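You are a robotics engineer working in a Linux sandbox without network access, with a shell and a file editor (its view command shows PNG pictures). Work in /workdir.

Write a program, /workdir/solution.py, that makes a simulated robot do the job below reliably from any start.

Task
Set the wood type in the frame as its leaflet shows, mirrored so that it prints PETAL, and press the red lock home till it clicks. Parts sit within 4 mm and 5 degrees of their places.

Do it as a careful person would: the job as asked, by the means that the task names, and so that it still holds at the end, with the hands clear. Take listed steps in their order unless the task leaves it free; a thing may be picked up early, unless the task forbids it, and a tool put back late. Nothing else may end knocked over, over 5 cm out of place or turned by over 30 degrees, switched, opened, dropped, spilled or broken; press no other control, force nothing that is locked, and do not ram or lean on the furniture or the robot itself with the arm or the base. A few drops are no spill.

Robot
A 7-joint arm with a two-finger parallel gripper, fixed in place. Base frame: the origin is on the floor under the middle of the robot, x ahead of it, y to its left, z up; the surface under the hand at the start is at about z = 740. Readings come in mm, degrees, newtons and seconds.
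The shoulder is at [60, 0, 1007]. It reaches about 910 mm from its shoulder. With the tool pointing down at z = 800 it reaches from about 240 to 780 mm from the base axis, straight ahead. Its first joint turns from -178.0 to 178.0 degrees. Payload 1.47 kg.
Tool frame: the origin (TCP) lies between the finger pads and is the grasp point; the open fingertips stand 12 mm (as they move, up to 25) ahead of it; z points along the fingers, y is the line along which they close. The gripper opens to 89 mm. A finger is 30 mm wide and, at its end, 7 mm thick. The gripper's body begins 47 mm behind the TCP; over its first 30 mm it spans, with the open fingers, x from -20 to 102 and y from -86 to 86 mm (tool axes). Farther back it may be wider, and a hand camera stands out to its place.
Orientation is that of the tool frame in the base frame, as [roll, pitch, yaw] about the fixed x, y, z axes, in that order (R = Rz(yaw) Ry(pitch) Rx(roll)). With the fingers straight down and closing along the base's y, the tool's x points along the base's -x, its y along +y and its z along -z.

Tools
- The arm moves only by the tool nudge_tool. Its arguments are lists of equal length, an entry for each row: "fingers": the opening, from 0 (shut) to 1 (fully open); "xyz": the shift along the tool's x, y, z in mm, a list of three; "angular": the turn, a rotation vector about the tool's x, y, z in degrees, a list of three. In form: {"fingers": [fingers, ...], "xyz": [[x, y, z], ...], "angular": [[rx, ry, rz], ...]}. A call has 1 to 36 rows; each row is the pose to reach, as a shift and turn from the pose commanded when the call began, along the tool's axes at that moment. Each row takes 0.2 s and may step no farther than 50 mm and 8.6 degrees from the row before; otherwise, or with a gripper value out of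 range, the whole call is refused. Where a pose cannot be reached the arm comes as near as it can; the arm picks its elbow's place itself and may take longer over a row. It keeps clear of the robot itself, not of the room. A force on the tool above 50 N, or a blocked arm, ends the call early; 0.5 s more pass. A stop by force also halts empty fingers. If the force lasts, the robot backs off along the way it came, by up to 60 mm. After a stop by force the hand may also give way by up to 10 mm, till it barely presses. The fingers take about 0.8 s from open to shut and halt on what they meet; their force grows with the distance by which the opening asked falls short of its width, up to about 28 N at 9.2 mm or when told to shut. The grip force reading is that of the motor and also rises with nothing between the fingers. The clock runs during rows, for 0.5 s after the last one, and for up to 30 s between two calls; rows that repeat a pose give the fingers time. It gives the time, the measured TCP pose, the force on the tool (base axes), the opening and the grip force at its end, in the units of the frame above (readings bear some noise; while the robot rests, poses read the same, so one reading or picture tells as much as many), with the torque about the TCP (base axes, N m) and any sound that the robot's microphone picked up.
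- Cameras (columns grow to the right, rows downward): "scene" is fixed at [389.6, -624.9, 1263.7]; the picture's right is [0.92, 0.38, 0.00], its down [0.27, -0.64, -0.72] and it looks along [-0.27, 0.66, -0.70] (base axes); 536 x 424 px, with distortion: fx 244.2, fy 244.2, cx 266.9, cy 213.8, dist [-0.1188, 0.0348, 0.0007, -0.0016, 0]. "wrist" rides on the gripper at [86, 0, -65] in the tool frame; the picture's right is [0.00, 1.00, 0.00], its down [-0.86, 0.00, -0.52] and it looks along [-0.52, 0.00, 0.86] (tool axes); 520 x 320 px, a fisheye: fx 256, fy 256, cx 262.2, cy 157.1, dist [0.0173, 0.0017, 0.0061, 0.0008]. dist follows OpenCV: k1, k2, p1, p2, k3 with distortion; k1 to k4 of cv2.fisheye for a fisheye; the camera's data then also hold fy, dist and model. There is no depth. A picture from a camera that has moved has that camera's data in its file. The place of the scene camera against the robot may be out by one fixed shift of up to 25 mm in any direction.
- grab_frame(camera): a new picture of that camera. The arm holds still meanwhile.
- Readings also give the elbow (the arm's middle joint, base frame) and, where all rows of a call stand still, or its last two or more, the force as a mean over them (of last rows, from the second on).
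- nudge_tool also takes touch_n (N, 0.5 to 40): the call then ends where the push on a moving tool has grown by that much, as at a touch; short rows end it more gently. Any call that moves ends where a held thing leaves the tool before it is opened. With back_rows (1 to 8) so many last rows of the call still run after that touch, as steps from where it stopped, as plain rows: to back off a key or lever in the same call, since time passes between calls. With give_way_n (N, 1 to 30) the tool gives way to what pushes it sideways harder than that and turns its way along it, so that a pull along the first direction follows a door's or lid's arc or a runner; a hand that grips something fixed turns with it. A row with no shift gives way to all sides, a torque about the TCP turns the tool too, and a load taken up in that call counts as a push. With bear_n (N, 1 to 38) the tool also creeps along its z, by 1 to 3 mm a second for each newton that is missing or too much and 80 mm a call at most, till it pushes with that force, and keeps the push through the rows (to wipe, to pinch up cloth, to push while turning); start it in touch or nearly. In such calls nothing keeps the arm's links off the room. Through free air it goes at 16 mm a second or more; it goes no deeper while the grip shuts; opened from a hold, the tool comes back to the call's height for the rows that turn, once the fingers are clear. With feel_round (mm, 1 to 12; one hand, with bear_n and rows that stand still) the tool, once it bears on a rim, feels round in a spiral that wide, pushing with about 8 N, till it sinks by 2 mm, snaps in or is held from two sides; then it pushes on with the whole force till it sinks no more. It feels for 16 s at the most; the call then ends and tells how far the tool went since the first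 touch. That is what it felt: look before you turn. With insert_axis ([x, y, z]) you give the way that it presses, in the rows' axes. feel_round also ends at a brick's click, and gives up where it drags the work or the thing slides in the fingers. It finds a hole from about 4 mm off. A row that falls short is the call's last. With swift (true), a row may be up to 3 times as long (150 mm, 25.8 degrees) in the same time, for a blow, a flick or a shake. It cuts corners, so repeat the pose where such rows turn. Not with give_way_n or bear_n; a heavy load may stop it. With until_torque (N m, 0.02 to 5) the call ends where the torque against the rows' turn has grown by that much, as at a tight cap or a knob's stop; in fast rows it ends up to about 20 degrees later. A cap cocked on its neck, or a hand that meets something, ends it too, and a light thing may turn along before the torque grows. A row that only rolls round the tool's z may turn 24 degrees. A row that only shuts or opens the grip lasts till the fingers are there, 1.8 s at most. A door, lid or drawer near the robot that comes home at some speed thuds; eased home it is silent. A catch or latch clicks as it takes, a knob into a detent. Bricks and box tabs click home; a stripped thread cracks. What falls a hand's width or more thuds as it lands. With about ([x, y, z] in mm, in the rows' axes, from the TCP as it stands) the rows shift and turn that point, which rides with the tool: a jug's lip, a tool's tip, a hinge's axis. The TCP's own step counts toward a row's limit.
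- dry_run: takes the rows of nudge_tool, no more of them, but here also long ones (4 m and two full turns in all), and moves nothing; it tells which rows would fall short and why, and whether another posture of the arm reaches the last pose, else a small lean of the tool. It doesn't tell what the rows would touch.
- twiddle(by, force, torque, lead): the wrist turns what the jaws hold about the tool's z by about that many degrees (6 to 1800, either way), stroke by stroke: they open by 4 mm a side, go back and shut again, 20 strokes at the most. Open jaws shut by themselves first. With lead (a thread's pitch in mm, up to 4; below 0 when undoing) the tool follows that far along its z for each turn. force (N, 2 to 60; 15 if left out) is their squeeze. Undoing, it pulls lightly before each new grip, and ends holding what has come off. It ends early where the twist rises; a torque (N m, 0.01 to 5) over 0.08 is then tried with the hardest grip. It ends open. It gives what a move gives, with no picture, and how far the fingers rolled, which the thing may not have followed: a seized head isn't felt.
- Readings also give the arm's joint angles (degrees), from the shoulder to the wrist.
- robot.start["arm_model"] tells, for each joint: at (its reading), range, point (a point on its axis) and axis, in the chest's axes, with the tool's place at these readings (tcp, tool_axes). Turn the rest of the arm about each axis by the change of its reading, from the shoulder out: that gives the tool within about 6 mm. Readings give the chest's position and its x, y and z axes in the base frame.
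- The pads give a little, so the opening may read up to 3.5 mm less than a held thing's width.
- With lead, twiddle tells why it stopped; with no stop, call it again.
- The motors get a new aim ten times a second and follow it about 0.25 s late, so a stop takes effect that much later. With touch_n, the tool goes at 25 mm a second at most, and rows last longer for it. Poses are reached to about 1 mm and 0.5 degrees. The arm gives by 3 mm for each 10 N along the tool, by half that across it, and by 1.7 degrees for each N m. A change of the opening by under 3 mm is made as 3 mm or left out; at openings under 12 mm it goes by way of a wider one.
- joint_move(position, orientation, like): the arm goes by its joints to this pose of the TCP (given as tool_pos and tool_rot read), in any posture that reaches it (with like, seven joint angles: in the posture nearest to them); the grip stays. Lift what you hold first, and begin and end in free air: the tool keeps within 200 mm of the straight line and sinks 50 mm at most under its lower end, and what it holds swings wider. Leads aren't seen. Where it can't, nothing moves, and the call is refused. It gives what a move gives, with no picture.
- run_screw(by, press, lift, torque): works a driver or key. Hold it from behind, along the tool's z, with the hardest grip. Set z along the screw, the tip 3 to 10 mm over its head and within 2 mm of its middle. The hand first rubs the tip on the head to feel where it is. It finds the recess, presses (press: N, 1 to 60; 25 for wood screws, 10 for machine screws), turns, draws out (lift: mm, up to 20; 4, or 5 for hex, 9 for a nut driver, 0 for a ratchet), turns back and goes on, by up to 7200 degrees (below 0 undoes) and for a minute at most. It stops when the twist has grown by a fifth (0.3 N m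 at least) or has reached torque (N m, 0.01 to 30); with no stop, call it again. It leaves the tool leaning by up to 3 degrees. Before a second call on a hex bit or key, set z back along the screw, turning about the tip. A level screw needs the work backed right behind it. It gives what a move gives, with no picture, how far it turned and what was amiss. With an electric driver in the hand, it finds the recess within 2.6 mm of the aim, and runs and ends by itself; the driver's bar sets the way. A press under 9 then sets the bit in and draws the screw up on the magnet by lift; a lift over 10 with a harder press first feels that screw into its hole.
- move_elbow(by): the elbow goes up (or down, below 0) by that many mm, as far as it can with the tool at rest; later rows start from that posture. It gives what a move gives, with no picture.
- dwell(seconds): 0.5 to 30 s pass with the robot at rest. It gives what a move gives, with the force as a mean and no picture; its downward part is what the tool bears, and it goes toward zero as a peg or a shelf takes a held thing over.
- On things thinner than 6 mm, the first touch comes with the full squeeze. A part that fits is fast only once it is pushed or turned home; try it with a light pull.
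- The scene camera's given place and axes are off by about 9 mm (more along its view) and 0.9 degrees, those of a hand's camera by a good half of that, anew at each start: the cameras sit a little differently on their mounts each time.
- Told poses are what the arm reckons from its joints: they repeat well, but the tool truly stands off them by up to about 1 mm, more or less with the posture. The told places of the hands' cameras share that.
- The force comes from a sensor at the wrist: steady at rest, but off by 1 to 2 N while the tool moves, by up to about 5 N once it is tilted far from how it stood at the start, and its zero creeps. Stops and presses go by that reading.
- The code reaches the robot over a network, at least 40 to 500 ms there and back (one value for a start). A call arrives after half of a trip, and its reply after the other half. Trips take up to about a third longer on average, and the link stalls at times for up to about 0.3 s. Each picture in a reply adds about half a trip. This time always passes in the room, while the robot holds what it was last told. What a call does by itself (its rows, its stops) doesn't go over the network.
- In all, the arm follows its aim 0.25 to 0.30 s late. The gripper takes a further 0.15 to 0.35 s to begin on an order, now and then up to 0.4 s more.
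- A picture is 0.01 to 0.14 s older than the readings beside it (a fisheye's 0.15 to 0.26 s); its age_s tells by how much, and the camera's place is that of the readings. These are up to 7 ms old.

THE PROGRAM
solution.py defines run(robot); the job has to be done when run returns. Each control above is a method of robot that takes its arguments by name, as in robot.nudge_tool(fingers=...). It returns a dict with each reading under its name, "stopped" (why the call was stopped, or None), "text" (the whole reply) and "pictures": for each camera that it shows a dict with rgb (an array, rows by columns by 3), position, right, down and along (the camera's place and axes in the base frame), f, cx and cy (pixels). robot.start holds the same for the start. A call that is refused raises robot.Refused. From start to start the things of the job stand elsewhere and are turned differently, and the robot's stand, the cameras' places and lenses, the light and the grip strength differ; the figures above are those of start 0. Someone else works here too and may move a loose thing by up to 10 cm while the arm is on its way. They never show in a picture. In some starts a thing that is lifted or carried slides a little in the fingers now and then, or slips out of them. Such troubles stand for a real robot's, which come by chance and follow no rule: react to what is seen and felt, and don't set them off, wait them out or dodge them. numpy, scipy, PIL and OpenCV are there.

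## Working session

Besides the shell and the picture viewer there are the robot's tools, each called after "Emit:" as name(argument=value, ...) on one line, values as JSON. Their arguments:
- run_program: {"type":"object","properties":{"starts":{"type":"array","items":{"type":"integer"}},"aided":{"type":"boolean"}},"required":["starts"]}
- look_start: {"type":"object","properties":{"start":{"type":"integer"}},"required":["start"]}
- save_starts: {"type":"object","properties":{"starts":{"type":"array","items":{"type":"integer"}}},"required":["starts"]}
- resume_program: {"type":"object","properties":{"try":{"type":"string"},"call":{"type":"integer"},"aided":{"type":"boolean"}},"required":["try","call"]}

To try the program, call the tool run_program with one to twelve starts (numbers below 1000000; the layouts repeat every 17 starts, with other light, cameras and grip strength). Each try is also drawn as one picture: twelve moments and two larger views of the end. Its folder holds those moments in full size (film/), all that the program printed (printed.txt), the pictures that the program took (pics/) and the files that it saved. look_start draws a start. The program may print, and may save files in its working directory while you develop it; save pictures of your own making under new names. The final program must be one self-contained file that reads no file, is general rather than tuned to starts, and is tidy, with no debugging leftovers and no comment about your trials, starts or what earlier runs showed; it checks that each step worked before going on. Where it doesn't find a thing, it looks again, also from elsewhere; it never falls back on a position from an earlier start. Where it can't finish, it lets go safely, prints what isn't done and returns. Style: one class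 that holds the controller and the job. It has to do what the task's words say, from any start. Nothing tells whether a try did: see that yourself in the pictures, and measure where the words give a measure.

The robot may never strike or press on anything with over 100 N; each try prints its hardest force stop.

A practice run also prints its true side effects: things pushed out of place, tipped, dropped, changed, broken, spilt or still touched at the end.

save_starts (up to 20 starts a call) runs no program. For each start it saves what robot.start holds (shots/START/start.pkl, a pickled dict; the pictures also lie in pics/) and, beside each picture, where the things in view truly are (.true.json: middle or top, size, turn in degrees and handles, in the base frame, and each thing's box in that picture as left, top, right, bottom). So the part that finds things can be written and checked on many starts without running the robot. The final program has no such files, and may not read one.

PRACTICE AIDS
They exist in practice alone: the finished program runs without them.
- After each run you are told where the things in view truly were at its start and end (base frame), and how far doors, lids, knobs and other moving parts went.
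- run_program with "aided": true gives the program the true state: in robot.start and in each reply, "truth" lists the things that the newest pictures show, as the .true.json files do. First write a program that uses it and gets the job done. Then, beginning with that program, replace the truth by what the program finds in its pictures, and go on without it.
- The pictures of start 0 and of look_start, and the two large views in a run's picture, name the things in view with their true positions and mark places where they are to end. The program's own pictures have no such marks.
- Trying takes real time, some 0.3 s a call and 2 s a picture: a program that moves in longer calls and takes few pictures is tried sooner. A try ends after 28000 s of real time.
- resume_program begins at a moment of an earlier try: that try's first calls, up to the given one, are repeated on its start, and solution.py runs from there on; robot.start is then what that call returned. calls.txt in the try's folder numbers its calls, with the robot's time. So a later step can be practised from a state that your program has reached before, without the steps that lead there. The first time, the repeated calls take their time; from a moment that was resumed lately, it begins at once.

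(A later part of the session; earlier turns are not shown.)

```bash
cd /workdir; cat src/c_job.py | sed -n 520,1000p
```

```text
                        and self.can_pick(part, T, grip, on_spot, 0)):
                    rolls = [self.joints_for(pose_)[6] for pose_ in (T @ grip.tool, tool)]
                    cost = abs(rolls[0] - rolls[1]) + abs(rolls[0] - self.reading["joint angles"][6])
                    options.append((cost, grip))
        return min(options, key=lambda option: option[0], default=(0, None))[1]

    def resting(self, part, grip, T, spot):
        """Pose T brought down on a spot till the part or a finger meets the table, if it's free."""
        T = placed(T, spot)
        fingers = self.hand(T @ grip.tool, grip.width + 5)
        T = raised(T, self.table - min(lowest(solids(part, T)), lowest(fingers) - 1.0))
        things = self.things(part)
        low = np.vstack([apply(T, part.cloud[::20])] + [box_surface(*solid, 15.0) for solid in self.hand(T @ grip.tool, grip.width + 5)])
        low = low[low[:, 2] < self.table + BOARD_RIM + 4]
        if (self.bare.query(low[:, :2])[0].min() > 15 and self.clearance(solids(part, T), things) > 25
                and self.room_for(T @ grip.tool, grip.width + 5, things, 0.5) > 3):
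            return T
        return None

    def turned_to_spot(self, part, grip, T, spot):
        """Yields the poses, turned from T about the vertical, in which a part can be put on a spot."""
        for turn in sorted(range(-180, 180, 20), key=abs):
            swing = self.azimuth(spot) - self.azimuth(T[:3, 3]) + turn
            goal = self.resting(part, grip, pose(turn=(0, 0, swing)) @ T, spot)
            if goal is not None:
                yield goal

    def plan_rolling(self, part, T, spot):
        """A grip and a goal that tip a part on a spot toward upright, or None."""
        for grip, roll in rolling_grips(part, T):
            if self.can_pick(part, T, grip, True, 2):
                rolled = levelled(T) @ grip.stance @ roll @ inverse(grip.stance)
                grip.goal = next(self.turned_to_spot(part, grip, rolled, spot), None)
                if grip.goal is not None:
                    return grip
        return None

    def plan_moving(self, part):
        """A grip and a goal on a bare spot from which a part can be set or rolled, or None."""
        for room in (3, 0):
            grips = (grip for grip in moving_grips(part, part.pose)
                     if self.can_pick(part, part.pose, grip, part.spot is not None, room))
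            for grip in islice(grips, 4):
                for spot in self.spots:
                    for grip.goal in self.turned_to_spot(part, grip, levelled(part.pose), spot):
                        if (self.plan_setting(part, grip.goal, True) if upright(part.pose)
                                else self.plan_rolling(part, grip.goal, spot)):
                            return grip
        return None

    def plan(self, part):
        on_spot = part.spot is not None
        if upright(part.pose):
            grip = self.plan_setting(part, part.pose, on_spot)
        else:
            grip = on_spot and self.plan_rolling(part, part.pose, part.spot)
        return grip or self.plan_moving(part)

    # ------------------------------------------------------------ handling

    def pick(self, part, grip):
        """Takes a part after a last look at it. False if it has gone or wasn't caught."""
        self.opening = grip.opening
        hover = part.pose @ grip.tool @ APPROACH
        if not (self.travel(hover) and self.creep(hover, step=5.0)):
            return False
        result = self.examine(part, part.pose, [self.look()], (3, 3, 0.3, 0.3, 0.3, 4), 5)
        if result is None or apart(result.pose, part.pose)[0] > 5:
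            dbg("gone", part.name)  #DBG
            return False
        dbg("  refine", inverse(part.pose) @ result.pose)  #DBG
        part.pose = result.pose
        tool = part.pose @ grip.tool
        if self.creep(tool @ pose((0, 0, -18)), tool, step=3.0):
            self.set_opening(max(0.0, grip.width - 10.5))
            dbg("  grip", part.name, grip.width, self.reading["gripper_width"], self.reading["grip_force"], self.reading["contact_force"])  #DBG
            if -4 < self.reading["gripper_width"] - grip.width < 1.5:
                self.held, self.grip, part.spot = part, grip, None
                return self.move(raised(self.aim, 12), step=4.0)
            self.set_opening(grip.opening)
        self.move(self.aim @ APPROACH, step=10.0)
        return False

    def release(self, gap):
        """Opens the fingers a little and draws them back."""
        part, self.held = self.held, None
        part.pose = self.aim @ inverse(self.grip.tool)
        self.set_opening(self.grip.width + gap)
        self.move(self.aim @ pose((0, 0, -10)), self.aim @ APPROACH, step=8.0)

    def put_down(self, goal):
        """Sets the held part down on the table."""
        part, tool = self.held, goal @ self.grip.tool
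        if self.travel(tool) and self.creep(raised(tool, 10), step=5.0):
            self.creep(tool, step=1.5)
        if self.held and self.aim[2, 3] < tool[2, 3] + 20:
            self.release(5)
            part.spot = np.r_[goal[:2, 3], self.table]

    def measure_held(self):
        """Measures the frame and the held part in one picture. False if either isn't as expected."""
        part, grip, view = self.held, self.grip, self.look()
        guess = view.tool @ inverse(grip.tool)
        result = None
        for doubt in (0.8, 2.0, 4.0):
            wider = fit(part, guess, [view], (doubt, 0.5, doubt / 2, 0.5, 1.5 * doubt, 0.7),
                        radius=max(3, 3 * doubt), axes=view.tool[:3, :3])
            if result is None or wider.share > result.share + 0.06:
                result = wider
        dbg("  held", round(result.share, 2), round(result.found), inverse(guess) @ result.pose)  #DBG
        dbg_fit(self, part, result, None, [view])  #DBG
        if result.share < 0.4:
            return False
        grip.tool = inverse(result.pose) @ view.tool
        if self.track_frame([view]):
            return True
        self.locate_frame()
        return False

    def insert(self, part):
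        """Lowers the held part into the frame beside its neighbours and slides it up to them."""
        def tool(x, y, z):
            slot = self.frame.pose @ pose((x, y, z)) @ part.slot
            return slot @ inverse(self.grip.flip) @ self.grip.tool

        is_bar, is_lock = part.name == "bar", part.name == "lock"
        x, y = (0, -5) if is_bar else (0.5, -2) if is_lock else (4.5, -2)
        for shift in (0, 0.6, -0.6):
            if not (self.held and self.travel(tool(x, y, 0)) and self.measure_held()):
                continue
            if not (self.creep(tool(x, y, 30), tool(x, y, 11), step=3.0) and self.measure_held()):
                break
            way = (shift, y) if is_bar else (x, shift + 0.2)
            self.creep(tool(*way, 11), tool(*way, 0.3), step=1.0)
            height = self.aim[2, 3] - tool(0, 0, 0)[2, 3]
            dbg("  down", round(height, 1), inverse(self.frame.pose)[:3, :3] @ (self.tool() - tool(0, 0, 0))[:3, 3], self.reading["contact_force"])  #DBG
            if self.held and height < (5.0 if is_lock else 2.5):
                if not is_lock:
                    height = 0.3 if height < 0.8 else height + 0.3
                    self.creep(tool(0, 0, height) if is_bar else tool(-0.3, way[1], height), step=0.8)
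                    dbg("  slid", inverse(self.frame.pose)[:3, :3] @ (self.tool() - tool(0, 0, 0))[:3, 3], self.reading["contact_force"])  #DBG
                if self.held:
                    self.release(6)
                break

    def set_aside(self):
        """Puts the held part on a bare spot."""
        T = levelled(self.aim @ inverse(self.grip.tool))
        for spot in self.spots:
            for goal in islice(self.turned_to_spot(self.held, self.grip, T, spot), 1):
                self.put_down(goal)
                if not self.held:
                    return
        raise RuntimeError(f"there is no place to put the part {self.held.name} down")

    def move_away(self, part):
        """Takes a part that is in the way to a bare spot. False if there is no way to do so."""
        self.locate(part)
        grip = self.plan_moving(part)
        dbg_plan(self, part, grip)  #DBG
        if grip and self.pick(part, grip):
            self.put_down(grip.goal)
        return grip is not None

    def make_room(self, part):
        """Moves a loose part away from one that can't be gripped. False if there is none."""
        others = [other for other in self.parts if other is not part and not other.is_set
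                  and other.pose is not None and apart(other.pose, part.pose)[0] < 200]
        others.sort(key=lambda other: apart(other.pose, part.pose)[0])
        return any(self.move_away(other) for other in others[:3])

    def on_frame(self, part):
        return (part.pose is not None
                and self.clearance(solids(part, part.pose), [self.frame]) < 12)

    def review(self, parts, point, count):
        """Looks at the frame from some sides, and notes which of the parts sit in their slots."""
        views = list(islice(self.look_around(point), count))
        if not self.track_frame(views):
            self.locate_frame()
        for part in parts:
            guess = part.pose if apart(part.pose, self.frame.pose @ part.slot)[0] < 6 else None
            result = guess is not None and self.examine(part, guess, views, (2, 2, 2, 1.5, 1.5, 3), 4)
            if result:
                part.pose = result.pose
            part.is_set = bool(result) and self.in_slot(part)
            if not part.is_set: dbg("REVIEW not in slot", part.name, result and round(result.share, 2))  #DBG

    def advance(self, part):
        """Does the next thing that brings a part nearer to its slot."""
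        index = [other.name for other in self.parts].index(part.name)
        if self.held:
            return self.set_aside()
        views = self.locate(part)
        if self.on_frame(part):
            self.track_frame(views) or self.locate_frame()
            part.is_set = self.in_slot(part)
            if part.is_set:
                return
        for other in self.parts[:index:-1]:
            other.is_set = False
            if self.on_frame(other) and self.move_away(other):
                return
        grip = self.plan(part)
        dbg_plan(self, part, grip)  #DBG
        if not grip:
            if not self.make_room(part):
                raise RuntimeError(f"the fingers can't get at the part {part.name}")
        elif not self.pick(part, grip):
            return
        elif grip.goal is not None:
            self.put_down(grip.goal)
        else:
            self.insert(part)
            nearby = [other for other in self.parts[max(0, index - 1):index + 1] if other is not self.held]
            self.review(nearby, (self.frame.pose @ part.slot)[:3, 3], 2)

    def set_parts(self, parts):
        """Works on the first of the parts that isn't in its slot, till all of them are."""
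        for _ in range(70):
            part = next((part for part in parts if not part.is_set), None)
            if part is None:
                return
            self.advance(part)
        raise RuntimeError(f"the part {part.name} can't be set")

    def press_lock(self, lock):
        """Presses on the lock's button with the shut fingers, harder each time, till it clicks."""
        self.opening = 0.0
        top = placed(self.frame.pose, apply(lock.pose, (0, 0, lock.half[2] + BUTTON_HEIGHT)))
        tools = [top @ pose((shift, 0, finger_reach(0))) @ facing(yaw)
                 for yaw, shift in ((90, 0), (-90, 0), (0, 7), (180, 7))]
        tool = next((T for T in tools if self.room_for(T, 1, [self.leaflet], 0) > 0), None)
        if tool is not None and self.travel(tool) and self.creep(raised(tool, 6), step=4.0):
            self.creep(raised(tool, -3), step=1.0)
            dbg("  touch", self.aim[2, 3] - tool[2, 3], self.reading["contact_force"])  #DBG
            for force in (14, 26, 38):
                if not self.clicked:
                    self.send([self.aim] * 14, bear_n=force)
                    dbg("  press", force, self.aim[2, 3] - tool[2, 3], self.reading["contact_force"], self.reading.get("heard"))  #DBG
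            self.move(raised(self.aim, 35), step=8.0)

    # ------------------------------------------------------------ the job

    def explore(self):
        """Surveys the table, calibrates the camera and notes where everything lies."""
        radius, bearing, azimuths = SURVEY[0]
        self.reset_posture(self.polar(radius, azimuths[0], bearing, SURVEY_HEIGHT + 50))
        views = []
        for rings in (SURVEY, SECOND_SURVEY, SURVEY):
            self.correction = np.eye(4)
            views = self.survey(rings)
            if self.find_leaflet(views) and self.find_frame(views) and (self.calibrate() or self.calibrate()):
                break
        else:
            raise RuntimeError("the frame and its leaflet can't be found")
        for view in views:
            view.camera = view.camera @ self.correction
        self.find_leaflet(views)
        self.map_table(views)
        missing = [part for part in self.parts if not self.recognise(part, views)]
        if missing:
            views += self.survey(SECOND_SURVEY)
            for part in missing:
                self.recognise(part, views)

    def check_line(self, parts):
        """Sets the parts, and whichever of them a look at the whole line shows amiss."""
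        for _ in range(3):
            self.set_parts(parts)
            self.review(parts, raised(self.frame.pose, 20)[:3, 3], 4)
            if all(part.is_set for part in parts):
                return
        self.set_parts(parts)

    def let_go(self):
        """Lowers whatever is held till it touches, and takes the hand clear."""
        if self.held:
            self.creep(raised(self.aim, self.table - lowest(self.hand(self.aim))))
        if self.held:
            self.release(6)
        self.opening = OPEN
        self.travel(self.drawn_in(self.aim)) or self.move(raised(self.aim, 40))

    def run(self):
        lock = self.parts[-1]
        try:
            self.explore()
            if STOP == 'explore': return  #DBG
            self.check_line(self.parts[:-1])
            self.clicked = False
            for _ in range(3):
                self.set_parts(self.parts)
                if self.clicked:
                    break
                self.press_lock(lock)
                self.review(self.parts, raised(self.frame.pose, 20)[:3, 3], 4)
                if self.clicked:
                    break
            else:
                raise RuntimeError("the lock doesn't click")
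            amiss = [part.name for part in self.parts if not part.is_set]
            print("Not seen in place: " + ", ".join(amiss) if amiss else "The line is set and locked.")
        except (RuntimeError, self.robot.Refused) as error:
            left = [part.name for part in self.parts if not part.is_set]
            print(f"Not done: {error}. Still to set: {', '.join(left) or 'nothing'}; the lock isn't home.")
        self.let_go()


def run(robot):
    robot = DebugRobot(robot)  #DBG
    TypeSetter(robot).run()
    robot.close()  #DBG
```

```bash
cd /workdir; cat src/a_geom.py
```

```text
"""Sets a line of wood type in its frame, mirrored so that it prints PETAL, and locks it.

The hand camera surveys the table and is calibrated on the frame. Each part is then found by
fitting a model of its edges to the pictures, brought upright and within reach if need be,
measured in the fingers, set into the frame and checked there.

Lengths are in mm and angles in degrees; poses are 4 x 4 matrices. A part's x runs along the
line from the fern to the lock, its y toward the top of the letters, and its z up.
"""
from itertools import islice, product
from types import SimpleNamespace

import cv2
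import numpy as np
from scipy.spatial import cKDTree
from scipy.spatial.transform import Rotation

# The line as the leaflet shows it, from left to right: name and width.
LINE = (("fern", 30.0), ("L", 19.0), ("A", 27.0), ("T", 24.0), ("E", 20.0), ("P", 22.0),
        ("tulip", 26.0))
BLOCK_DEPTH, BLOCK_HEIGHT, INK_HEIGHT = 34.0, 23.3, 24.1
BAR_SIZE, LOCK_SIZE = (187.6, 14.0, 16.0), (18.0, 34.0, 22.0)
BUTTON_RADIUS, BUTTON_HEIGHT = 5.2, 1.2

# The frame, whose origin lies on the table under its middle.
PLATE, WALLS, CHANNEL = (111.0, 44.5), (108.0, 38.0), (94.8, 25.1)
FLOOR, WALL_TOP = 10.0, 18.1
LOCK_MARK = (84.25, -7.5)
LINE_START, LINE_Y = -94.2, -7.2

BOARD_RIM = 9.0
LEAFLET_WIDTH, LEAFLET_LENGTH, LEAFLET_SLOPE = 420.0, 305.0, 60.0

# Mixes of the logarithms of red, green and blue.
BRIGHTNESS, YELLOWNESS = np.float32([1, 1, 1]) / 3, np.float32([0.5, 0.5, -1])
REDNESS, WARMTH = np.float32([1, -2, 1]), np.float32([1, -1, 0])
WOOD_TINT = np.float32([-0.5, 1.5, -1])

# Outlines of the printing faces. The ornaments are symmetric and given by their right halves.
FERN = ((0, 13.7), (0.6, 13.4), (1.1, 12.2), (1.4, 8.4), (1.8, 8), (5.2, 9.1), (6.5, 8.7),
        (6.4, 7.8), (5.2, 6.4), (2.8, 4.9), (0.9, 4.4), (0.7, 2.8), (1.3, 2.4), (2.9, 3.8),
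        (5.7, 4.8), (8.1, 4.7), (7.5, 3.4), (5.4, 1.5), (3.2, 0.2), (0.7, -0.6), (0.9, -2.6),
        (4.3, -0.5), (7.9, 0.6), (9.4, 0.4), (9.2, -0.5), (6, -3.2), (3.9, -4.4), (0.7, -5.3),
        (0.9, -7.8), (4.5, -5.5), (7.7, -4), (9.3, -3.6), (10.9, -3.9), (10.7, -4.6),
        (7.7, -7.1), (4.7, -8.9), (0.7, -10.5), (0.6, -13.8))
TULIP = ((0, 13.9), (1.4, 13), (2.4, 11.6), (4.4, 12.6), (5.5, 12.5), (6.2, 11.8), (6.4, 10.2),
         (6.3, 8.6), (4.8, 4.8), (3.5, 2.9), (0.7, 0.1), (0.7, -5), (1.3, -8), (5.4, -4.1),
         (7, -3), (8.7, -2.5), (9.2, -3.4), (7.9, -6.5), (5.3, -9.9), (2.9, -12.1), (0, -14.1))


# ---------------------------------------------------------------- geometry

def pose(shift=(0, 0, 0), turn=(0, 0, 0)):
    """The pose with this origin and this rotation vector."""
    T = np.eye(4)
    T[:3, :3] = cv2.Rodrigues(np.radians(np.array(turn, float)))[0]
    T[:3, 3] = shift
    return T


def inverse(T):
    return np.linalg.inv(T)


def apply(T, points):
    return np.asarray(points, float) @ T[:3, :3].T + T[:3, 3]


def turn_of(T):
    return Rotation.from_matrix(T[:3, :3]).as_rotvec(degrees=True)


def norm(v):
    return np.linalg.norm(v, axis=-1)


def heading(v):
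    return np.degrees(np.arctan2(v[1], v[0]))


def wrap(angle):
    return (angle + 180) % 360 - 180


def placed(T, origin):
    T = T.copy()
    T[:3, 3] = origin
    return T


def raised(T, height):
    return pose((0, 0, height)) @ T


def shifted(T, change):
    """A pose moved by the first three numbers and turned about its origin by the last three."""
    return placed(pose(turn=change[3:]) @ T, T[:3, 3] + change[:3])


def facing(yaw, lean=0.0):
    """Fingers down, the camera looking along yaw; a negative lean lifts the camera."""
    return pose(turn=(0, 0, yaw)) @ pose(turn=(0, -lean, 0)) @ np.diag([-1.0, 1, -1, 1])


def yaw_of(tool):
    return heading(tool[:3, 1]) - 90


def up_axis(T):
    """Which of a pose's axes stands nearest to vertical, and its sign."""
    axis = int(np.argmax(np.abs(T[2, :3])))
    return axis, np.sign(T[2, axis])


def tilt_of(T):
    return np.degrees(np.arccos(min(1.0, np.abs(T[2, :3]).max())))


def levelled(T):
    axis, sign = up_axis(T)
    about = np.cross(sign * T[:3, axis], (0, 0, 1))
    return placed(pose(turn=about / (norm(about) + 1e-12) * tilt_of(T)) @ T, T[:3, 3])


def upright(T):
    return up_axis(T) == (2, 1)


def blend(a, b, share):
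    return placed(a @ pose(turn=share * turn_of(inverse(a) @ b)),
                  a[:3, 3] + share * (b[:3, 3] - a[:3, 3]))


def apart(a, b):
    """The distance and the angle between two poses."""
    return norm(b[:3, 3] - a[:3, 3]), norm(turn_of(inverse(a) @ b))


def box(low, high):
    """A box between two corners, as the pose of its middle and its half sizes."""
    low, high = np.array(low, float), np.array(high, float)
    return pose((low + high) / 2), np.abs(high - low) / 2


def box_distance(T, half, points):
    """Signed distances of points from a box."""
    q = np.abs((points - T[:3, 3]) @ T[:3, :3]) - half
    return norm(np.maximum(q, 0)) + np.minimum(q.max(-1), 0)


def lowest(boxes):
    return min(T[2, 3] - np.abs(T[2, :3]) @ half for T, half in boxes)


def box_surface(T, half, spacing):
    axes = [np.linspace(-h, h, int(2 * h / spacing) + 2) for h in half]
    points = np.stack(np.meshgrid(*axes), -1).reshape(-1, 3)
    return apply(T, points[(np.abs(points) > half - 1e-6).any(1)])


def hidden(eye, points, boxes):
    """Which points have one of the boxes between them and the eye."""
    result = np.zeros(len(points), bool)
    for T, half in boxes:
        start = (points - T[:3, 3]) @ T[:3, :3]
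        way = (eye - T[:3, 3]) @ T[:3, :3] - start + 1e-9
        a, b = (-half - start) / way, (half - start) / way
        enter, leave = np.minimum(a, b).max(1), np.maximum(a, b).min(1)
        result |= (leave > np.maximum(enter, 0)) & (enter < 1)
    return result


# ---------------------------------------------------------------- the hand

CAMERA_PLACE = (86.3, 0.0, -64.2)


def finger_reach(opening):
    """How far the fingertips stand ahead of the TCP."""
    return np.interp(opening, (0, 13, 22, 34, 44, 53, 71, 89),
                     (24.3, 25.2, 25.2, 24.7, 23.6, 22.3, 18.3, 12.4))


def finger_boxes(opening):
    tip, gap = finger_reach(opening), opening / 2
    return [box((-15, side * gap, tip - back), (15, side * (gap + thick), tip - front))
            for side in (-1, 1)
            for thick, back, front in ((7, 20, 0), (13, 45, 18), (32, 75, 40))]


def hand_boxes(opening):
    span = 42 + opening / 2
    return finger_boxes(opening) + [
        box((-22, -span, -77), (32, span, -47)), box((60, -22, -105), (104, 22, -50)),
        box((-58, -62, -150), (60, 62, -77)), box((-50, -50, -290), (50, 50, -150))]


def stances(part, T):
    """A part's four frames whose z points up, each with the part's half sizes along its axes."""
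    for turn in Rotation.create_group("O").as_matrix().round():
        stance = np.eye(4)
        stance[:3, :3] = turn
        half = np.abs(turn.T) @ part.half
        if upright(T @ stance) and half[1] < 20:
            yield stance, half


def make_grip(stance, half, lean, along, up, corner=0.0):
    """Fingers closing along a stance's y, with a point of their tips at (along, 0, up)."""
    width = 2 * half[1]
    tool = stance @ pose((along, 0, up)) @ facing(0, lean) @ pose((-corner, 0, -finger_reach(width)))
    return SimpleNamespace(tool=tool, width=width, stance=stance, goal=None)


def setting_grips(part, T):
    """Shallow grips that clear the bar and the left neighbour once the part is in its slot."""
    for stance, half in stances(part, T):
        if stance[2, 2] == 1 and stance[1, 1]:
            if part.name == "bar":
                yield make_grip(stance, half, 0, -20, 10.0 - half[2])
            else:
                yield make_grip(stance, half, 0, stance[0, 0] * (16.5 - half[0]), 17.0 - half[2])


def moving_grips(part, T):
    """Grips for carrying a part elsewhere, the handiest first."""
    options = []
    for stance, half in stances(part, T):
        offsets = (0, -25, 25, -50, 50, -75, 75) if half[0] > 50 else (0, -5, 5, -11, 11)
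        for lean, along, depth in product((0, -15, 15, -30, 27, -42), offsets, (11, 8, 5)):
            cost = abs(lean) / 5 + 12 * abs(along) / half[0] - depth
            options.append((cost, make_grip(stance, half, lean, along, half[2] - depth,
                                            np.clip(lean / 35, -1, 1) * 15)))
    return [grip for _, grip in sorted(options, key=lambda option: option[0])]


def rolling_grips(part, T):
    """Grips, each with the turn of the hand that tips the part's top face upward."""
    for stance, half in stances(part, T):
        if part.name == "bar":
            for side in (-60, 60):
                yield make_grip(stance, half, 0, 0, half[2] - 6), pose(turn=(side, 0, 0))
        elif stance[2, 0] == -1 or stance[2, 2] == -1:
            up = max(8.5 - half[2], half[2] - 13)
            yield make_grip(stance, half, 25, min(0, half[0] - 15.8), up), pose(turn=(0, 90, 0))


# ---------------------------------------------------------------- models of the things
# An edge sample is a row of: point, direction, the normals of the two faces that meet there,
# the way from dark to bright (or zeros where that isn't known), and a weight.

UP = np.array([0.0, 0.0, 1.0])
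HALF_TURNS = [pose(turn=turn) for turn in ((0, 0, 0), (0, 0, 180), (180, 0, 0), (0, 180, 0))]


def edge(a, b, face, other, spacing, bright=(0, 0, 0), weight=1.0):
    a, b = np.array(a, float), np.array(b, float)
    count = max(1, int(norm(b - a) / spacing))
    margin = min(0.5, max(0.5 / count, 1.2 / norm(b - a)))
    points = a + np.linspace(margin, 1 - margin, count)[:, None] * (b - a)
    rest = np.r_[(b - a) / norm(b - a), face, other, bright, weight]
    return np.c_[points, np.tile(rest, (count, 1))]


def box_edges(half, spacing, weight=1.0):
    rows = []
    for i, s, t in product(range(3), (-1, 1), (-1, 1)):
        along, u, v = np.roll(np.eye(3), i, axis=0)
        middle = (s * u + t * v) * half
        rows.append(edge(middle - along * half, middle + along * half, s * u, t * v,
                         min(spacing, half @ along / 3), weight=weight))
    return np.vstack(rows)


def ring_edges(half, z, wall, bright, spacing=4.0, weight=1.0, middle=(0, 0)):
    """A level rectangle. The signs wall and bright point outward (1), inward (-1) or nowhere."""
    rows = []
    for i, side in product((0, 1), (-1, 1)):
        out, along = side * np.eye(3)[i], np.eye(3)[1 - i] * half[1 - i]
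        centre = np.r_[middle, z] + out * half[i]
        rows.append(edge(centre - along, centre + along, UP, wall * out if wall else UP,
                         spacing if i else spacing / 2, bright * out, weight))
    return np.vstack(rows)


def relief_edges(loop, base, top, hole=False, dark=True):
    """A raised outline, seen at its base from outside and at its top from behind."""
    after, rows = np.roll(loop, -1, axis=0), []
    sense = np.sign(np.sum(loop * after[:, ::-1] * (1, -1))) * (-1 if hole else 1)
    for a, b in zip(np.array(loop), after):
        out = sense * np.cross(np.r_[b - a, 0], UP) / norm(b - a)
        for z, side in ((base, out), (top, -out)) if norm(b - a) > 1.25 else ():
            rows.append(edge((*a, z), (*b, z), side + 0.15 * UP, side + 0.15 * UP, 1.2, out * dark))
    return np.vstack(rows)


def arc(middle, radius, start, end, count):
    angles = np.radians(np.linspace(start, end, count))
    return [(middle[0] + radius * np.cos(a), middle[1] + radius * np.sin(a)) for a in angles]


def glyph(name):
    """The outline of a block's printing face, followed by the outlines of its holes."""
    def both_halves(right):
        return list(right) + [(-x, y) for x, y in right[::-1] if x]

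    return {
        "fern": [both_halves(FERN)],
        "tulip": [both_halves(TULIP)],
        "L": [[(3.1, 13), (6.9, 13), (6.9, -13), (-6.9, -13), (-6.9, -9.2), (3.1, -9.2)]],
        "A": [both_halves([(2.2, 13), (10.6, -13), (6.6, -13), (4.7, -7)]),
              both_halves([(0, 7.4), (3.5, -3.4)])],
        "T": [both_halves([(10, 13), (10, 9.2), (1.9, 9.2), (1.9, -13)])],
        "E": [[(-8, 13), (8, 13), (8, -13), (-8, -13), (-8, -9.2), (4.2, -9.2), (4.2, -0.9),
               (-5.2, -0.9), (-5.2, 2.9), (4.2, 2.9), (4.2, 9.2), (-8, 9.2)]],
        "P": [arc((0, 5.1), 7.9, 90, 270, 13) + [(4.1, -2.8), (4.1, -13), (7.9, -13), (7.9, 13)],
              arc((0, 5.1), 4.1, 90, 270, 9) + [(4.1, 1), (4.1, 9.2)]],
    }[name]


def make_part(name, size, slot):
    """A loose part.

    Its slot is its place in the frame, its tint the mix of log colours in which it stands out,
    its flips the half turns that leave it looking the same, and its ink a picture of its face.
    """
    half = np.array(size) / 2
    part = SimpleNamespace(
        name=name, half=half, slot=pose((*slot, FLOOR + half[2])), pose=None, ink=None,
        boxes=[(np.eye(4), half)], cloud=box_surface(np.eye(4), half, 3.0), margin=1.0,
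        edges=box_edges(half - 0.15, 3.0), hull=box_edges(half, 3.0),
        tint=REDNESS, flips=HALF_TURNS, is_set=False, spot=None)
    if name == "lock":
        button = arc((0, 0), BUTTON_RADIUS, 0, 330, 12)
        part.edges = np.vstack([part.edges, relief_edges(button, half[2], half[2] + BUTTON_HEIGHT, dark=False)])
        part.flips = HALF_TURNS[:2]
    elif name != "bar":
        outline, *holes = glyph(name)
        levels = half[2], INK_HEIGHT - half[2]
        part.edges = np.vstack([box_edges(half - 0.1, 2.0), relief_edges(outline, *levels)]
                               + [relief_edges(hole, *levels, hole=True) for hole in holes])
        ink = np.full((481, 481), 255, np.uint8)
        cv2.fillPoly(ink, [np.round(np.array(loop) * 10 + 240).astype(np.int32)
                           for loop in (outline, *holes)], 0)
        part.ink = cv2.GaussianBlur(ink.astype(np.float32), (0, 0), 8)
        part.tint, part.flips = WOOD_TINT, HALF_TURNS[:1]
    return part


def make_parts():
    """The parts in the order in which the leaflet sets them."""
    parts = [make_part("bar", BAR_SIZE, (0, CHANNEL[1] - BAR_SIZE[1] / 2))]
    x = LINE_START
    for name, width in LINE:
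        parts.append(make_part(name, (width, BLOCK_DEPTH, BLOCK_HEIGHT), (x + width / 2, LINE_Y)))
        x += width
    return parts + [make_part("lock", LOCK_SIZE, (LOCK_MARK[0], LINE_Y))]


def make_frame():
    (x, y), (cx, cy) = WALLS, CHANNEL
    walls = [box((-x, s * (cy + 0.8), FLOOR), (x, s * y, WALL_TOP)) for s in (-1, 1)]
    walls += [box((s * (cx + 0.8), -y, FLOOR), (s * x, y, WALL_TOP)) for s in (-1, 1)]
    boxes = walls + [box((-PLATE[0], -PLATE[1], 0), (*PLATE, FLOOR))]
    edges = np.vstack([
        ring_edges(PLATE, FLOOR - 0.5, 1, 0, weight=0.15), ring_edges(WALLS, WALL_TOP, 1, 1),
        ring_edges(WALLS, FLOOR, 0, 1), ring_edges((cx + 1, cy + 1), WALL_TOP, -1, -1),
        ring_edges((cx + 0.1, cy), FLOOR, 0, -1),
        ring_edges((7, 14.5), FLOOR + 0.2, 0, 0, 3.0, middle=LOCK_MARK)])
    hull = np.vstack([box_edges(half, 5.0) + np.r_[T[:3, 3], np.zeros(13)] for T, half in boxes])
    return SimpleNamespace(name="frame", pose=None, boxes=boxes, edges=edges, hull=hull,
                           tint=-YELLOWNESS, margin=0.5,
                           cloud=np.vstack([box_surface(*b, 5.0) for b in boxes]))


def make_leaflet():
    """The leaning leaflet; its origin is the middle of its lower edge."""
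    middle, half = box((-LEAFLET_WIDTH / 2, 0, -2), (LEAFLET_WIDTH / 2, LEAFLET_LENGTH, 0))
    sheet = (pose(turn=(LEAFLET_SLOPE, 0, 0)) @ middle, half)
    foot = box((-LEAFLET_WIDTH / 2, 0, 0), (LEAFLET_WIDTH / 2, 195, 4))
    return SimpleNamespace(name="leaflet", pose=None, boxes=[sheet, foot], margin=12.0,
                           cloud=box_surface(*sheet, 12.0))


def solids(thing, T, grow=0.0):
    return [(T @ middle, half + grow) for middle, half in thing.boxes]
```

```bash
cd /workdir; cat src/b_vision.py; cat src/d_debug.py; cat rp.py; cat sm.py; cat ed.py
```

```text
# ---------------------------------------------------------------- pictures

def camera_pose(picture):
    T = pose(picture["position"])
    T[:3, :3] = Rotation.from_matrix(
        np.c_[picture["right"], picture["down"], picture["along"]]).as_matrix()
    return T


def tool_pose(reading):
    turn = Rotation.from_euler("xyz", reading["tool_rot"], degrees=True)
    return pose(reading["tool_pos"], turn.as_rotvec(degrees=True))


def make_view(picture, camera, tool, opening):
    image = np.asarray(picture["rgb"], np.float32)
    steps = norm(cv2.blur(image[:, 1:] - image[:, :-1], (1, 3)))
    return SimpleNamespace(
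        image=image, camera=camera, tool=tool, grain=max(1.0, float(np.median(steps))),
        focus=np.array([picture["f"], picture.get("fy", picture["f"])]),
        centre=np.array([picture["cx"], picture["cy"]]), dist=np.array(picture["dist"]),
        fingers=[(tool @ T, half + 2.0) for T, half in finger_boxes(opening + 4.6)], glyphs=None)


def project(view, points):
    q = (points - view.camera[:3, 3]) @ view.camera[:3, :3]
    radius = np.hypot(q[..., 0], q[..., 1]) + 1e-9
    angle = np.arctan2(radius, q[..., 2])
    bent = angle * np.polyval(np.r_[view.dist[::-1], 1], angle ** 2)
    return q[..., :2] * (bent / radius)[..., None] * view.focus + view.centre


def visible(view, points, blockers=()):
    """Which points lie well inside the picture, hidden by neither fingers nor blockers."""
    flat = points.reshape(-1, 3)
    uv = project(view, flat)
    rows, columns = view.image.shape[:2]
    seen = ((uv > 4) & (uv < (columns - 5, rows - 24))).all(1)
    seen &= norm((uv - view.centre) / view.focus) < 1.05
    seen[seen] = ~hidden(view.camera[:3, 3], flat[seen], view.fingers + list(blockers))
    return seen.reshape(points.shape[:-1])


def nearest_views(views, T, blockers=(), count=4):
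    """The nearest views that show the origin of a pose."""
    showing = [view for view in views if visible(view, T[None, :3, 3], blockers)[0]]
    return sorted(showing, key=lambda view: apart(view.camera, T)[0])[:count]


def sample(image, uv):
    """The picture's colours at a two-dimensional array of places."""
    uv = uv.astype(np.float32)
    return cv2.remap(image, uv[..., 0], uv[..., 1], cv2.INTER_CUBIC,
                     borderMode=cv2.BORDER_REPLICATE)


def log_colours(view, points):
    return np.log(np.maximum(sample(view.image, project(view, points)), 0) + 8)


def grid(low, high, z, step):
    x, y = np.meshgrid(np.arange(low[0], high[0], step), np.arange(low[1], high[1], step))
    return np.dstack([x, y, np.full(x.shape, z)])


def mosaic(views, points, blockers=(), nearness=10):
    """Log colours of a level grid, mostly from the nearest views, and where any view sees it."""
    total, weights = np.zeros(points.shape), np.zeros(points.shape[:2])
    for view in views:
        weight = (250 / norm(points - view.camera[:3, 3])) ** nearness
        weight *= visible(view, points, blockers)
        total += log_colours(view, points) * weight[..., None]
        weights += weight
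    seen = weights > 0
    colours = total / (weights[..., None] + 1e-30)
    colours[~seen] = np.median(colours[seen], axis=0) if seen.any() else 0
    return colours.astype(np.float32), seen


def disc(diameter):
    return cv2.getStructuringElement(cv2.MORPH_ELLIPSE, (diameter, diameter))


def blurred(image, sigma):
    return cv2.GaussianBlur(image, (0, 0), sigma)


def correlation(a, b):
    a, b = a - a.mean(), b - b.mean()
    return float(a @ b / (norm(a) * norm(b) + 1e-9))


# ---------------------------------------------------------------- fitting edges

def edge_offsets(thing, T, view, blockers, radius, outline=False):
    """Seeks the visible edges of a thing within a radius (pixels) of where pose T puts them.

    Returns for each sample its point, how its offset changes as the point moves, the offset,
    the sample's weight and how clear the edge is there.
    """
    eye, rows = view.camera[:3, 3], thing.hull if outline else thing.edges
    points = apply(T, rows[:, :3])
    along, face, other, bright = (rows[:, i:i + 3] @ T[:3, :3].T for i in (3, 6, 9, 12))
    sight = (eye - points) / norm(eye - points)[:, None]
    facing_1, facing_2 = (face * sight).sum(1), (other * sight).sum(1)
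    keep = np.maximum(facing_1, facing_2) > 0.12
    keep[keep] = visible(view, points[keep], solids(thing, T, -0.5) + blockers)
    if outline:
        keep &= ~hidden(eye, points - 100 * sight, solids(thing, T, -0.3))
        bright = -face - other
    else:
        bright[(np.minimum(facing_1, facing_2) > 0) & ((face * other).sum(1) < 0.5)] = 0
    points, along, bright, weight = points[keep], along[keep], bright[keep], rows[keep, 15]
    if len(points) < 3:
        return points[:0], points[:0], weight[:0], weight[:0], weight[:0]

    uv = project(view, points)
    slopes = np.stack([(project(view, points + d) - uv) * 100 for d in np.eye(3) / 100], -1)
    tangent = np.einsum("nij,nj->ni", slopes, along)
    tangent /= norm(tangent)[:, None]
    normal = tangent[:, ::-1] * (-1, 1)
    gain = np.einsum("ni,nij->nj", normal, slopes)
    sign = np.sign((gain * bright).sum(1))

    pairs = cKDTree(uv).query_pairs(5.0, output_type="ndarray")
    i, j = pairs.T
    apart = np.abs(((uv[i] - uv[j]) * normal[i]).sum(1))
    crowded = (np.abs((normal[i] * normal[j]).sum(1)) > 0.95) & (apart > 0.8) & (apart < 2.4)
    weight[pairs[crowded].ravel()] *= 0.25

    steps = np.arange(-radius - 1, radius + 1.01, 0.5)
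    line = uv[:, None] + steps[:, None] * normal[:, None]
    profile = sum(sample(view.image, line + k * tangent[:, None]) for k in (-1, 0, 1)) / 3
    change = profile[:, 2:] - profile[:, :-2]
    strength = norm(change) * (change.sum(2) * sign[:, None] >= 0)
    left, middle, right = strength[:, :-2], strength[:, 1:-1], strength[:, 2:]
    merit = ((middle > left) & (middle >= right)) * np.minimum(middle, 25)
    merit = merit * np.exp(-(steps[2:-2] / radius) ** 2)
    best = np.arange(len(uv)), merit.argmax(1)
    bend = np.minimum(left[best] - 2 * middle[best] + right[best], -1e-6)
    offset = steps[2:-2][best[1]] + np.clip(0.25 * (left[best] - right[best]) / bend, -0.5, 0.5)
    clear = (merit[best] > 0) * np.clip(middle[best] / (view.grain * 2 + 3) - 0.5, 0, 1)
    return points, gain, offset, weight, clear


def altered(view, **changes):
    return SimpleNamespace(**{**vars(view), **changes})


def fit(thing, guess, views, sigma, blockers=(), radius=5, axes=np.eye(3), mount=False,
        outline=False):
    """Fits a thing's edges to the views; sigma is the doubt about the guess, along the axes.

    Returns the pose, the share of the visible edges that were found in place, and the weight
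    of those found. With mount, the camera's place on the hand is fitted too, and is returned
    as a correction. With outline, only the rim of the thing's patch of tint is fitted, which
    is coarser but is found from farther off.
    """
    if outline:
        views = [altered(view, image=blurred(np.log(view.image + 8) @ thing.tint, 1.2)[..., None]
                         * np.float32([120] * 3), grain=0.0) for view in views]
    stiffness = np.diag(1 / np.r_[sigma, [5.0] * 3 + [0.7] * 3 if mount else [1e-4] * 6] ** 2)
    x, degree = np.zeros(12), np.pi / 180

    def state():
        turned = pose(turn=axes @ x[3:6]) @ guess
        return placed(turned, guess[:3, 3] + axes @ x[:3]), pose(x[6:9], x[9:])

    for reach in [r for r in (20, 16, 12, 10, 8, 6, 5, 4, 3, 3) if r <= radius] + [2, 2, 1.5]:
        T, correction = state()
        matrix, vector, found, shown = stiffness.copy(), -stiffness @ x, 0.0, 1e-6
        for view in views:
            view = altered(view, camera=view.camera @ correction)
            points, gain, offset, weight, clear = edge_offsets(
                thing, T, view, list(blockers), reach, outline)
            eye, camera_axes = view.camera[:3, 3], view.camera[:3, :3]
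            jacobian = np.c_[gain @ axes, np.cross(points - T[:3, 3], gain) @ axes * degree,
                             -gain @ camera_axes,
                             -np.cross(points - eye, gain) @ camera_axes * degree]
            trust = 2.0 * weight * clear / (1 + (offset / (0.25 * reach)) ** 2)
            matrix += jacobian.T @ (jacobian * trust[:, None])
            vector += jacobian.T @ (trust * offset)
            found += (weight * clear * (np.abs(offset) < 0.8)).sum()
            shown += weight.sum()
        x += np.linalg.solve(matrix, vector)
    T, correction = state()
    return SimpleNamespace(pose=T, share=found / shown, found=found, correction=correction,
                           evidence=found - 0.5 * (shown - found))


# ---------------------------------------------------------------- recognising things

def match_pattern(channels, points, step, pattern, size, angles, count=3):
    """The best places of a level pattern in a mosaic, as (score, pose).

    pattern(x, y) gives what each channel should show, and where that counts.
    """
    offsets = np.arange(-(size // step), size // step + 1) * step
    x, y = np.meshgrid(offsets, offsets)
    pad = len(offsets) // 2
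    padded = [cv2.copyMakeBorder(c - np.median(c), *[pad] * 4, cv2.BORDER_CONSTANT)
              for c in channels]
    best, best_angle = np.full(points.shape[:2], -1.0), np.zeros(points.shape[:2])
    for angle in angles:
        c, s = np.cos(np.radians(angle)), np.sin(np.radians(angle))
        shapes, mask = pattern(c * x + s * y, c * y - s * x)
        window, score = np.float32(mask / mask.sum()), 0
        for image, shape in zip(padded, shapes):
            shape = (shape - shape[mask].mean()) / shape[mask].std() * window
            mean, square, both = (cv2.matchTemplate(a, np.float32(b), cv2.TM_CCORR) for a, b
                                  in ((image, window), (image ** 2, window), (image, shape)))
            score = score + both / np.sqrt(np.maximum(square - mean ** 2, 0) + 0.04 ** 2)
        score = score / len(channels)
        best_angle[score > best] = angle
        best = np.maximum(best, score)
    results = []
    for _ in range(count):
        at = np.unravel_index(best.argmax(), best.shape)
        results.append((best[at], pose(points[at], (0, 0, best_angle[at]))))
        best[norm(points - points[at]) < 25] = -1
    return results


def within(x, y, half):
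    return (np.abs(x) < half[0]) & (np.abs(y) < half[1])


def frame_pattern(x, y):
    walls = within(x, y, WALLS) & ~within(x, y, CHANNEL)
    return (-1.0 * walls, -1.0 * within(x, y, PLATE)), within(x, y, np.add(PLATE, 16))


def leaflet_pattern(x, y):
    half = LEAFLET_WIDTH / 2
    sheet = (y > 0) & (np.abs(x) < half)
    ends = within(np.abs(x) - half, y - 15, (45, 15))
    return (-1.0 * sheet,), within(x, y, (half, 14)) | ends


def bar_pattern(x, y):
    half = np.array(BAR_SIZE[:2]) / 2 + (0, 2)
    return (1.0 * within(x, y, half),) * 2, within(x, y, half + 12)


def glyph_bank(blocks, step=1.25, size=16):
    """Templates of the blocks' faces at all turns, for find_glyphs."""
    x, y = np.meshgrid(*[np.arange(-size, size + 1) * step] * 2)
    labels, shapes, masks = [], [], []
    for block, angle in product(blocks, np.arange(0, 360, 7.5)):
        c, s = np.cos(np.radians(angle)), np.sin(np.radians(angle))
        u, v = c * x + s * y, c * y - s * x
        mask = within(u, v, block.half - 1).ravel()
        shape = sample(block.ink, np.dstack([u, v]) * 10 + 240).ravel()
        shape = (shape - shape[mask].mean()) / shape[mask].std()
        labels.append((block.name, angle))
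        masks.append(mask / mask.sum())
        shapes.append(shape * masks[-1])
    return SimpleNamespace(step=step, size=size, labels=labels,
                           shapes=np.float32(shapes).T, masks=np.float32(masks).T)


def find_glyphs(view, bank, z, blockers):
    """The printing faces that a view shows at about height z, as (score, name, face pose)."""
    eye, size = view.camera[:3, 3], bank.size
    span = min(330.0, 2.0 * (eye[2] - z))
    points = grid(eye - span, eye + span, z, bank.step)
    light = log_colours(view, points)[..., :2].mean(2)
    inked = blurred(cv2.morphologyEx(blurred(light, 0.7), cv2.MORPH_BLACKHAT, disc(15)), 5)
    likely = (inked > 0.07) & (inked > 0.55 * cv2.dilate(inked, disc(15)))
    likely &= norm(points[..., :2] - eye[:2]) < span - (size + 1) * bank.step
    likely[likely] = visible(view, points[likely], blockers)
    rows, columns = np.nonzero(likely)
    windows = np.lib.stride_tricks.sliding_window_view(np.exp(light - 5), (2 * size + 1,) * 2)
    patches = windows[rows - size, columns - size].reshape(len(rows), len(bank.masks))
    mean = patches @ bank.masks
    spread = np.maximum(patches ** 2 @ bank.masks - mean ** 2, 0) + (0.06 * mean) ** 2
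    scores = patches @ bank.shapes / np.sqrt(spread)
    best, places, found = scores.max(1), points[rows, columns], []
    while len(best) and best.max() > 0.6:
        i = best.argmax()
        name, angle = bank.labels[scores[i].argmax()]
        found.append((float(best[i]), name, pose(places[i], (0, 0, angle))))
        best[norm(places - places[i]) < 15] = 0
    return found


def ink_match(block, T, views, blockers):
    """How well the best view shows a block's glyph where pose T puts it; None if none faces it."""
    face = grid(1.2 - block.half, block.half - 1.2, INK_HEIGHT - block.half[2], 0.5)
    expected, points, matches = sample(block.ink, face[..., :2] * 10 + 240), apply(T, face), []
    for view in views:
        sight, seen = view.camera[:3, 3] - points.mean((0, 1)), visible(view, points, blockers)
        if sight @ T[:3, 2] > 0.25 * norm(sight) and seen.mean() > 0.5:
            light = np.exp(log_colours(view, points)[..., :2].mean(2))
            matches.append(correlation(light[seen], expected[seen]))
    return max(matches, default=None)


def painted_out(view, boxes):
    """The view with these boxes painted over in grey."""
    image = view.image.copy()
    for T, half in boxes:
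        corners = project(view, box_surface(T, half, 40.0))
        cv2.fillConvexPoly(image, cv2.convexHull(np.int32(corners)), (100, 100, 100))
    return altered(view, image=image)


def find_patches(views, tint, low, high, table, blockers, count=5):
    """The middles of block-sized patches of a tint, as (strength, point), the clearest first."""
    layers = []
    for height in (9, 16, 23, 32, 43):
        points = grid(low, high, table + height, 2.5)
        value = blurred(mosaic(views, points, blockers, 3)[0] @ tint, 1)
        value = np.maximum(value, np.median(value))
        layers.append((blurred(cv2.morphologyEx(value, cv2.MORPH_TOPHAT, disc(19)), 2.5), points))
    strength, points = (np.array(layer) for layer in zip(*layers))
    found = []
    for _ in range(count):
        at = np.unravel_index(strength.argmax(), strength.shape)
        found.append((float(strength[at]), points[at]))
        strength[norm((points - points[at])[..., :2]) < 26] = 0
    return found


def box_poses(part, middle, views):
    """The poses, level and tilted, in which a part about a point best fills its patch of tint."""
    probes = 0.9 * part.half * [p for p in product((-1, 0, 1), repeat=3) if np.abs(p).sum() > 1]
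    tints = [(view, blurred(np.log(view.image + 8) @ part.tint, 2.5)) for view in views]
    tilts = [pose(turn=apply(pose(turn=(0, 0, way)), (tilt, 0, 0)))
             for tilt in (18, 36) for way in range(0, 360, 45)]
    poses = []
    for side, leans in product(((0, 0, 0), (90, 0, 0), (0, 90, 0)), ([np.eye(4)], tilts)):
        options = [pose(middle, (0, 0, yaw)) @ lean @ pose(turn=side)
                   for yaw in np.arange(0, 180, 10) for lean in leans]
        points = np.array([apply(T, probes) for T in options])
        filled = sum(sample(tint, project(view, points)).mean(1) for view, tint in tints)
        poses.append(options[np.argmax(filled)])
    return poses


import pickle, time, traceback
STOP = None
_LOG = open("log.txt", "w")
_STATE = dict(t=0, n=0, fits=[], job=None)
def _fmt(a):
    if isinstance(a, np.ndarray) and a.shape == (4, 4):
        r = turn_of(a)
        return "[%.1f %.1f %.1f | %.1f %.1f %.1f]" % (*a[:3, 3], *r)
    if isinstance(a, np.ndarray): return np.array2string(a, precision=1, suppress_small=True)
    return str(a)
def dbg(*a):
    _LOG.write("%3d %5.0f " % (_STATE["n"], _STATE["t"]) + " ".join(_fmt(x) for x in a) + "\n"); _LOG.flush()
def dbg_fit(job, part, result, ink, views):
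    _STATE["fits"].append((_STATE["n"], part.name, result.pose, result.share, result.found, ink))
def dbg_map(job, colours, bare, cloth, points):
    im = np.clip(np.exp(colours) - 8, 0, 255).astype(np.uint8)
    m = im.copy(); m[bare] = m[bare] // 2 + np.uint8([0, 0, 127]); m[cloth > 0] = (255, 0, 255)
    for i, s in enumerate(job.spots):
        cv2.circle(m, (int((s[0] - points[0, 0, 0]) / 5), int((s[1] - points[0, 0, 1]) / 5)), 3 if i == 0 else 1, (255, 0, 0), -1)
    cv2.imwrite("map.png", np.hstack([im, m])[::-1, :, ::-1])
def dbg_plan(job, part, grip):
    if not grip: return dbg("PLAN", part.name, "none")
    T = part.pose @ grip.tool
    dbg("PLAN", part.name, "set" if grip.goal is None else "put " + _fmt(grip.goal[:3, 3]), "w", grip.width, "open", grip.opening,
        "lean %.0f" % np.degrees(np.arccos(min(1, -T[2, 2]))), "q", job.joints_for(T), "" if grip.goal is None else job.joints_for(grip.goal @ grip.tool))
class DebugRobot:
    def __init__(s, robot):
        s.r = robot; s.start = robot.start; s.Refused = robot.Refused; s.calls = []; s.t0 = time.process_time()
        s.f = open("calls.pkl", "wb"); pickle.dump(robot.start, s.f)
    def __getattr__(s, name):
        def call(**kw):
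            _STATE["n"] += 1
            try: r = getattr(s.r, name)(**kw)
            except s.Refused as e:
                dbg("REFUSED", name, e); pickle.dump((name, kw, str(e)), s.f); s.f.flush(); raise
            _STATE["t"] = r.get("time_s", _STATE["t"])
            slim = {k: v for k, v in r.items() if k != "pictures"}
            slim["pictures"] = {c: {**p, "rgb": cv2.imencode(".png", np.asarray(p["rgb"]))[1]} for c, p in r.get("pictures", {}).items()}
            pickle.dump((name, kw, slim), s.f); s.f.flush()
            extra = [l for l in r["text"].split("\n") if name != "grab_frame" and l.split(":")[0] not in r and not l.startswith("joints allow")]
            if extra and not r["stopped"]: dbg("  text", extra)
            return r
        return call
    def close(s):
        dbg("END cpu %.0f" % (time.process_time() - s.t0)); pickle.dump(_STATE["fits"], open("fits.pkl", "wb"))
"""offline helpers: load a run's calls"""
import pickle,glob,sys,os,json
_src=lambda:''.join(open('/workdir/src/'+f).read() for f in('a_geom.py','b_vision.py','c_job.py'))
exec('\n'.join(l for l in _src().split('\n') if '#DBG' not in l))
np.set_printoptions(precision=2,suppress=True,linewidth=170)
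def fmt(a): return "[%.2f %.2f %.2f | %.2f %.2f %.2f]"%(*a[:3,3],*turn_of(a))
def load(run):
    run=glob.glob('/workdir/runs/'+run+'*')[0] if not os.path.isdir('/workdir/runs/'+run) else '/workdir/runs/'+run
    f=open(run+'/calls.pkl','rb');start=pickle.load(f);C=[None]
    while True:
        try: C.append(pickle.load(f))
        except EOFError: break
    return start,C,run
def getview(start,C,n,corr=np.eye(4)):
    mount=inverse(tool_pose(start))@camera_pose(start['pictures']['wrist'])
    p=dict(C[n][2]['pictures']['wrist']);p['rgb']=cv2.imdecode(p['rgb'],1);c=camera_pose(p)
    k=n-1
    while C[k][0]=='grab_frame':k-=1
    return make_view(p,c@corr,c@inverse(mount),C[k][2]['gripper_width'])
def overlay(view,items,centre=None,half=60,zoom=5,gain=1.0):
    im=np.clip(view.image*gain,0,255).astype(np.uint8)
    if centre is None: x0=y0=0;sub=im
    else:
        u,v=project(view,np.array(centre));x0=int(np.clip(u-half,0,520-2*half));y0=int(np.clip(v-half,0,320-2*half));sub=im[y0:y0+2*half,x0:x0+2*half]
    big=cv2.resize(sub,None,fx=zoom,fy=zoom,interpolation=cv2.INTER_CUBIC)
    for thing,T,col in items:
        pts=edge_offsets(thing,T,view,[],2)[0]
        for u,v in project(view,pts): cv2.circle(big,(int((u-x0+.5)*zoom),int((v-y0+.5)*zoom)),1,col,-1)
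    return big
def save(ims,cols=3,name='pics/m.png'):
    while len(ims)%cols: ims.append(np.zeros_like(ims[0]))
    cv2.imwrite('/workdir/'+name,np.vstack([np.hstack(ims[i:i+cols]) for i in range(0,len(ims),cols)])[...,::-1])
PARTS={p.name:p for p in make_parts()};FRAME=make_frame()
import re,time
def parse(s):
    v=[float(x) for x in re.findall(r'-?\d+\.\d+',s)];return pose(v[:3],v[3:6])
def mkjob(name,upto=10**9):
    s,C,run=load(name);job=TypeSetter(SimpleNamespace(start=s));P={p.name:p for p in job.parts}
    for l in open(run+'/log.txt'):
        w=l.split()
        if int(w[0])>upto: break
        b=re.findall(r'\[.*?\]',l)
        if w[2]=='leaflet': job.leaflet.pose=parse(b[0])
        if w[2]=='calib': job.frame.pose=parse(b[0]);job.correction=parse(b[1])
        if w[2]=='track' and float(w[3])>.5: job.frame.pose=levelled(placed(job.frame.pose,(*job.frame.pose[:2,3],740)))@parse(b[0])
        if w[2]=='seen': P[w[3]].pose=parse(b[0])
        if w[2]=='offset': P[w[3]].is_set=True
    job.P=P;job.C=C;job.s=s
    job.V=lambda *ns:[getview(s,C,n,job.correction) for n in ns]
    return job
"""compact summary of a run's log"""
import sys,re,glob
for pat in sys.argv[1:]:
  for run in sorted(glob.glob('/workdir/runs/'+pat+'*')):
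    L=open(run+'/log.txt').read().split('\n');print('==',run.split('/')[-1],open(run+'/printed.txt').read().strip()[:150])
    out=[];low={}
    for l in L:
        w=l.split()
        if len(w)<3: continue
        k=w[2];b=re.findall(r'\[.*?\]',l)
        if k=='PLAN': out.append('\n%s %s:%s'%(w[0],w[3],w[4])+(' lean'+l.split('lean')[1].split()[0] if 'lean' in l and l.split('lean')[1].split()[0]!='0' else ''))
        elif k=='down': out.append('dn%s%s'%(w[3],b[0].replace('  ',' ').replace('[ ','[')))
        elif k=='offset': v=b[0].strip('[]').split();out.append('%s(%s,%s,%s)'%(w[3],*v[:3])) if len(sys.argv)>9 or max(abs(float(x)) for x in v[:3])>1.5 else 0
        elif k=='stop': out.append('STOP@%s:%s/%s'%(w[0],'short' if 'short' in l else 'left' if 'held thing' in l else 'block' if 'block' in l else 'f',l.split('[')[0].split()[-2]))
        elif k in('LOST','gone','REVIEW','REFUSED','route'): out.append('%s@%s %s'%(k,w[0],' '.join(w[3:8])[:40]))
        elif k=='not': out.append('unseen:%s@%s'%(w[4],w[0]))
        elif k=='held' and (float(w[3])<.6 or max(abs(float(x)) for x in b[0].strip('[]').replace('|','').split())>2.5): out.append('held@%s %s%s'%(w[0],w[3],b[0]))
        elif k=='track' and (float(w[3])<.55 or max(abs(float(x)) for x in b[0].strip('[]').replace('|','').split())>1.5): out.append('track@%s %s%s'%(w[0],w[3],b[0]))
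        elif k=='refine' and max(abs(float(x)) for x in b[0].strip('[]').replace('|','').split())>1.5: out.append('refine@%s%s'%(w[0],b[0]))
        elif k=='grip' and abs(float(w[4])-float(w[5]))>1: out.append('GRIP@%s %s'%(w[0],w[5]))
        elif k=='calib': out.append('calib %s'%w[3])
        elif k=='press': out.append('press%s %s'%(w[3],l.split(']')[1].strip()))
        elif k=='text' and 'snap' not in l: out.append('@%s %s'%(w[0],b[0][:50]))
        elif k=='END': out.append('\nEND %s calls %s s'%(w[0],w[1]))
    print(' '.join(out))
def sub(f,a,b,n=1):
    s=open(f).read();assert s.count(a)>=1,(f,a);assert n==0 or s.count(a)==n,(f,a,s.count(a));open(f,'w').write(s.replace(a,b))
def between(f,a,b,new):
    s=open(f).read();i=s.index(a);j=s.index(b,i);open(f,'w').write(s[:i]+new+s[j:])
A,B,C='/workdir/src/a_geom.py','/workdir/src/b_vision.py','/workdir/src/c_job.py'
```

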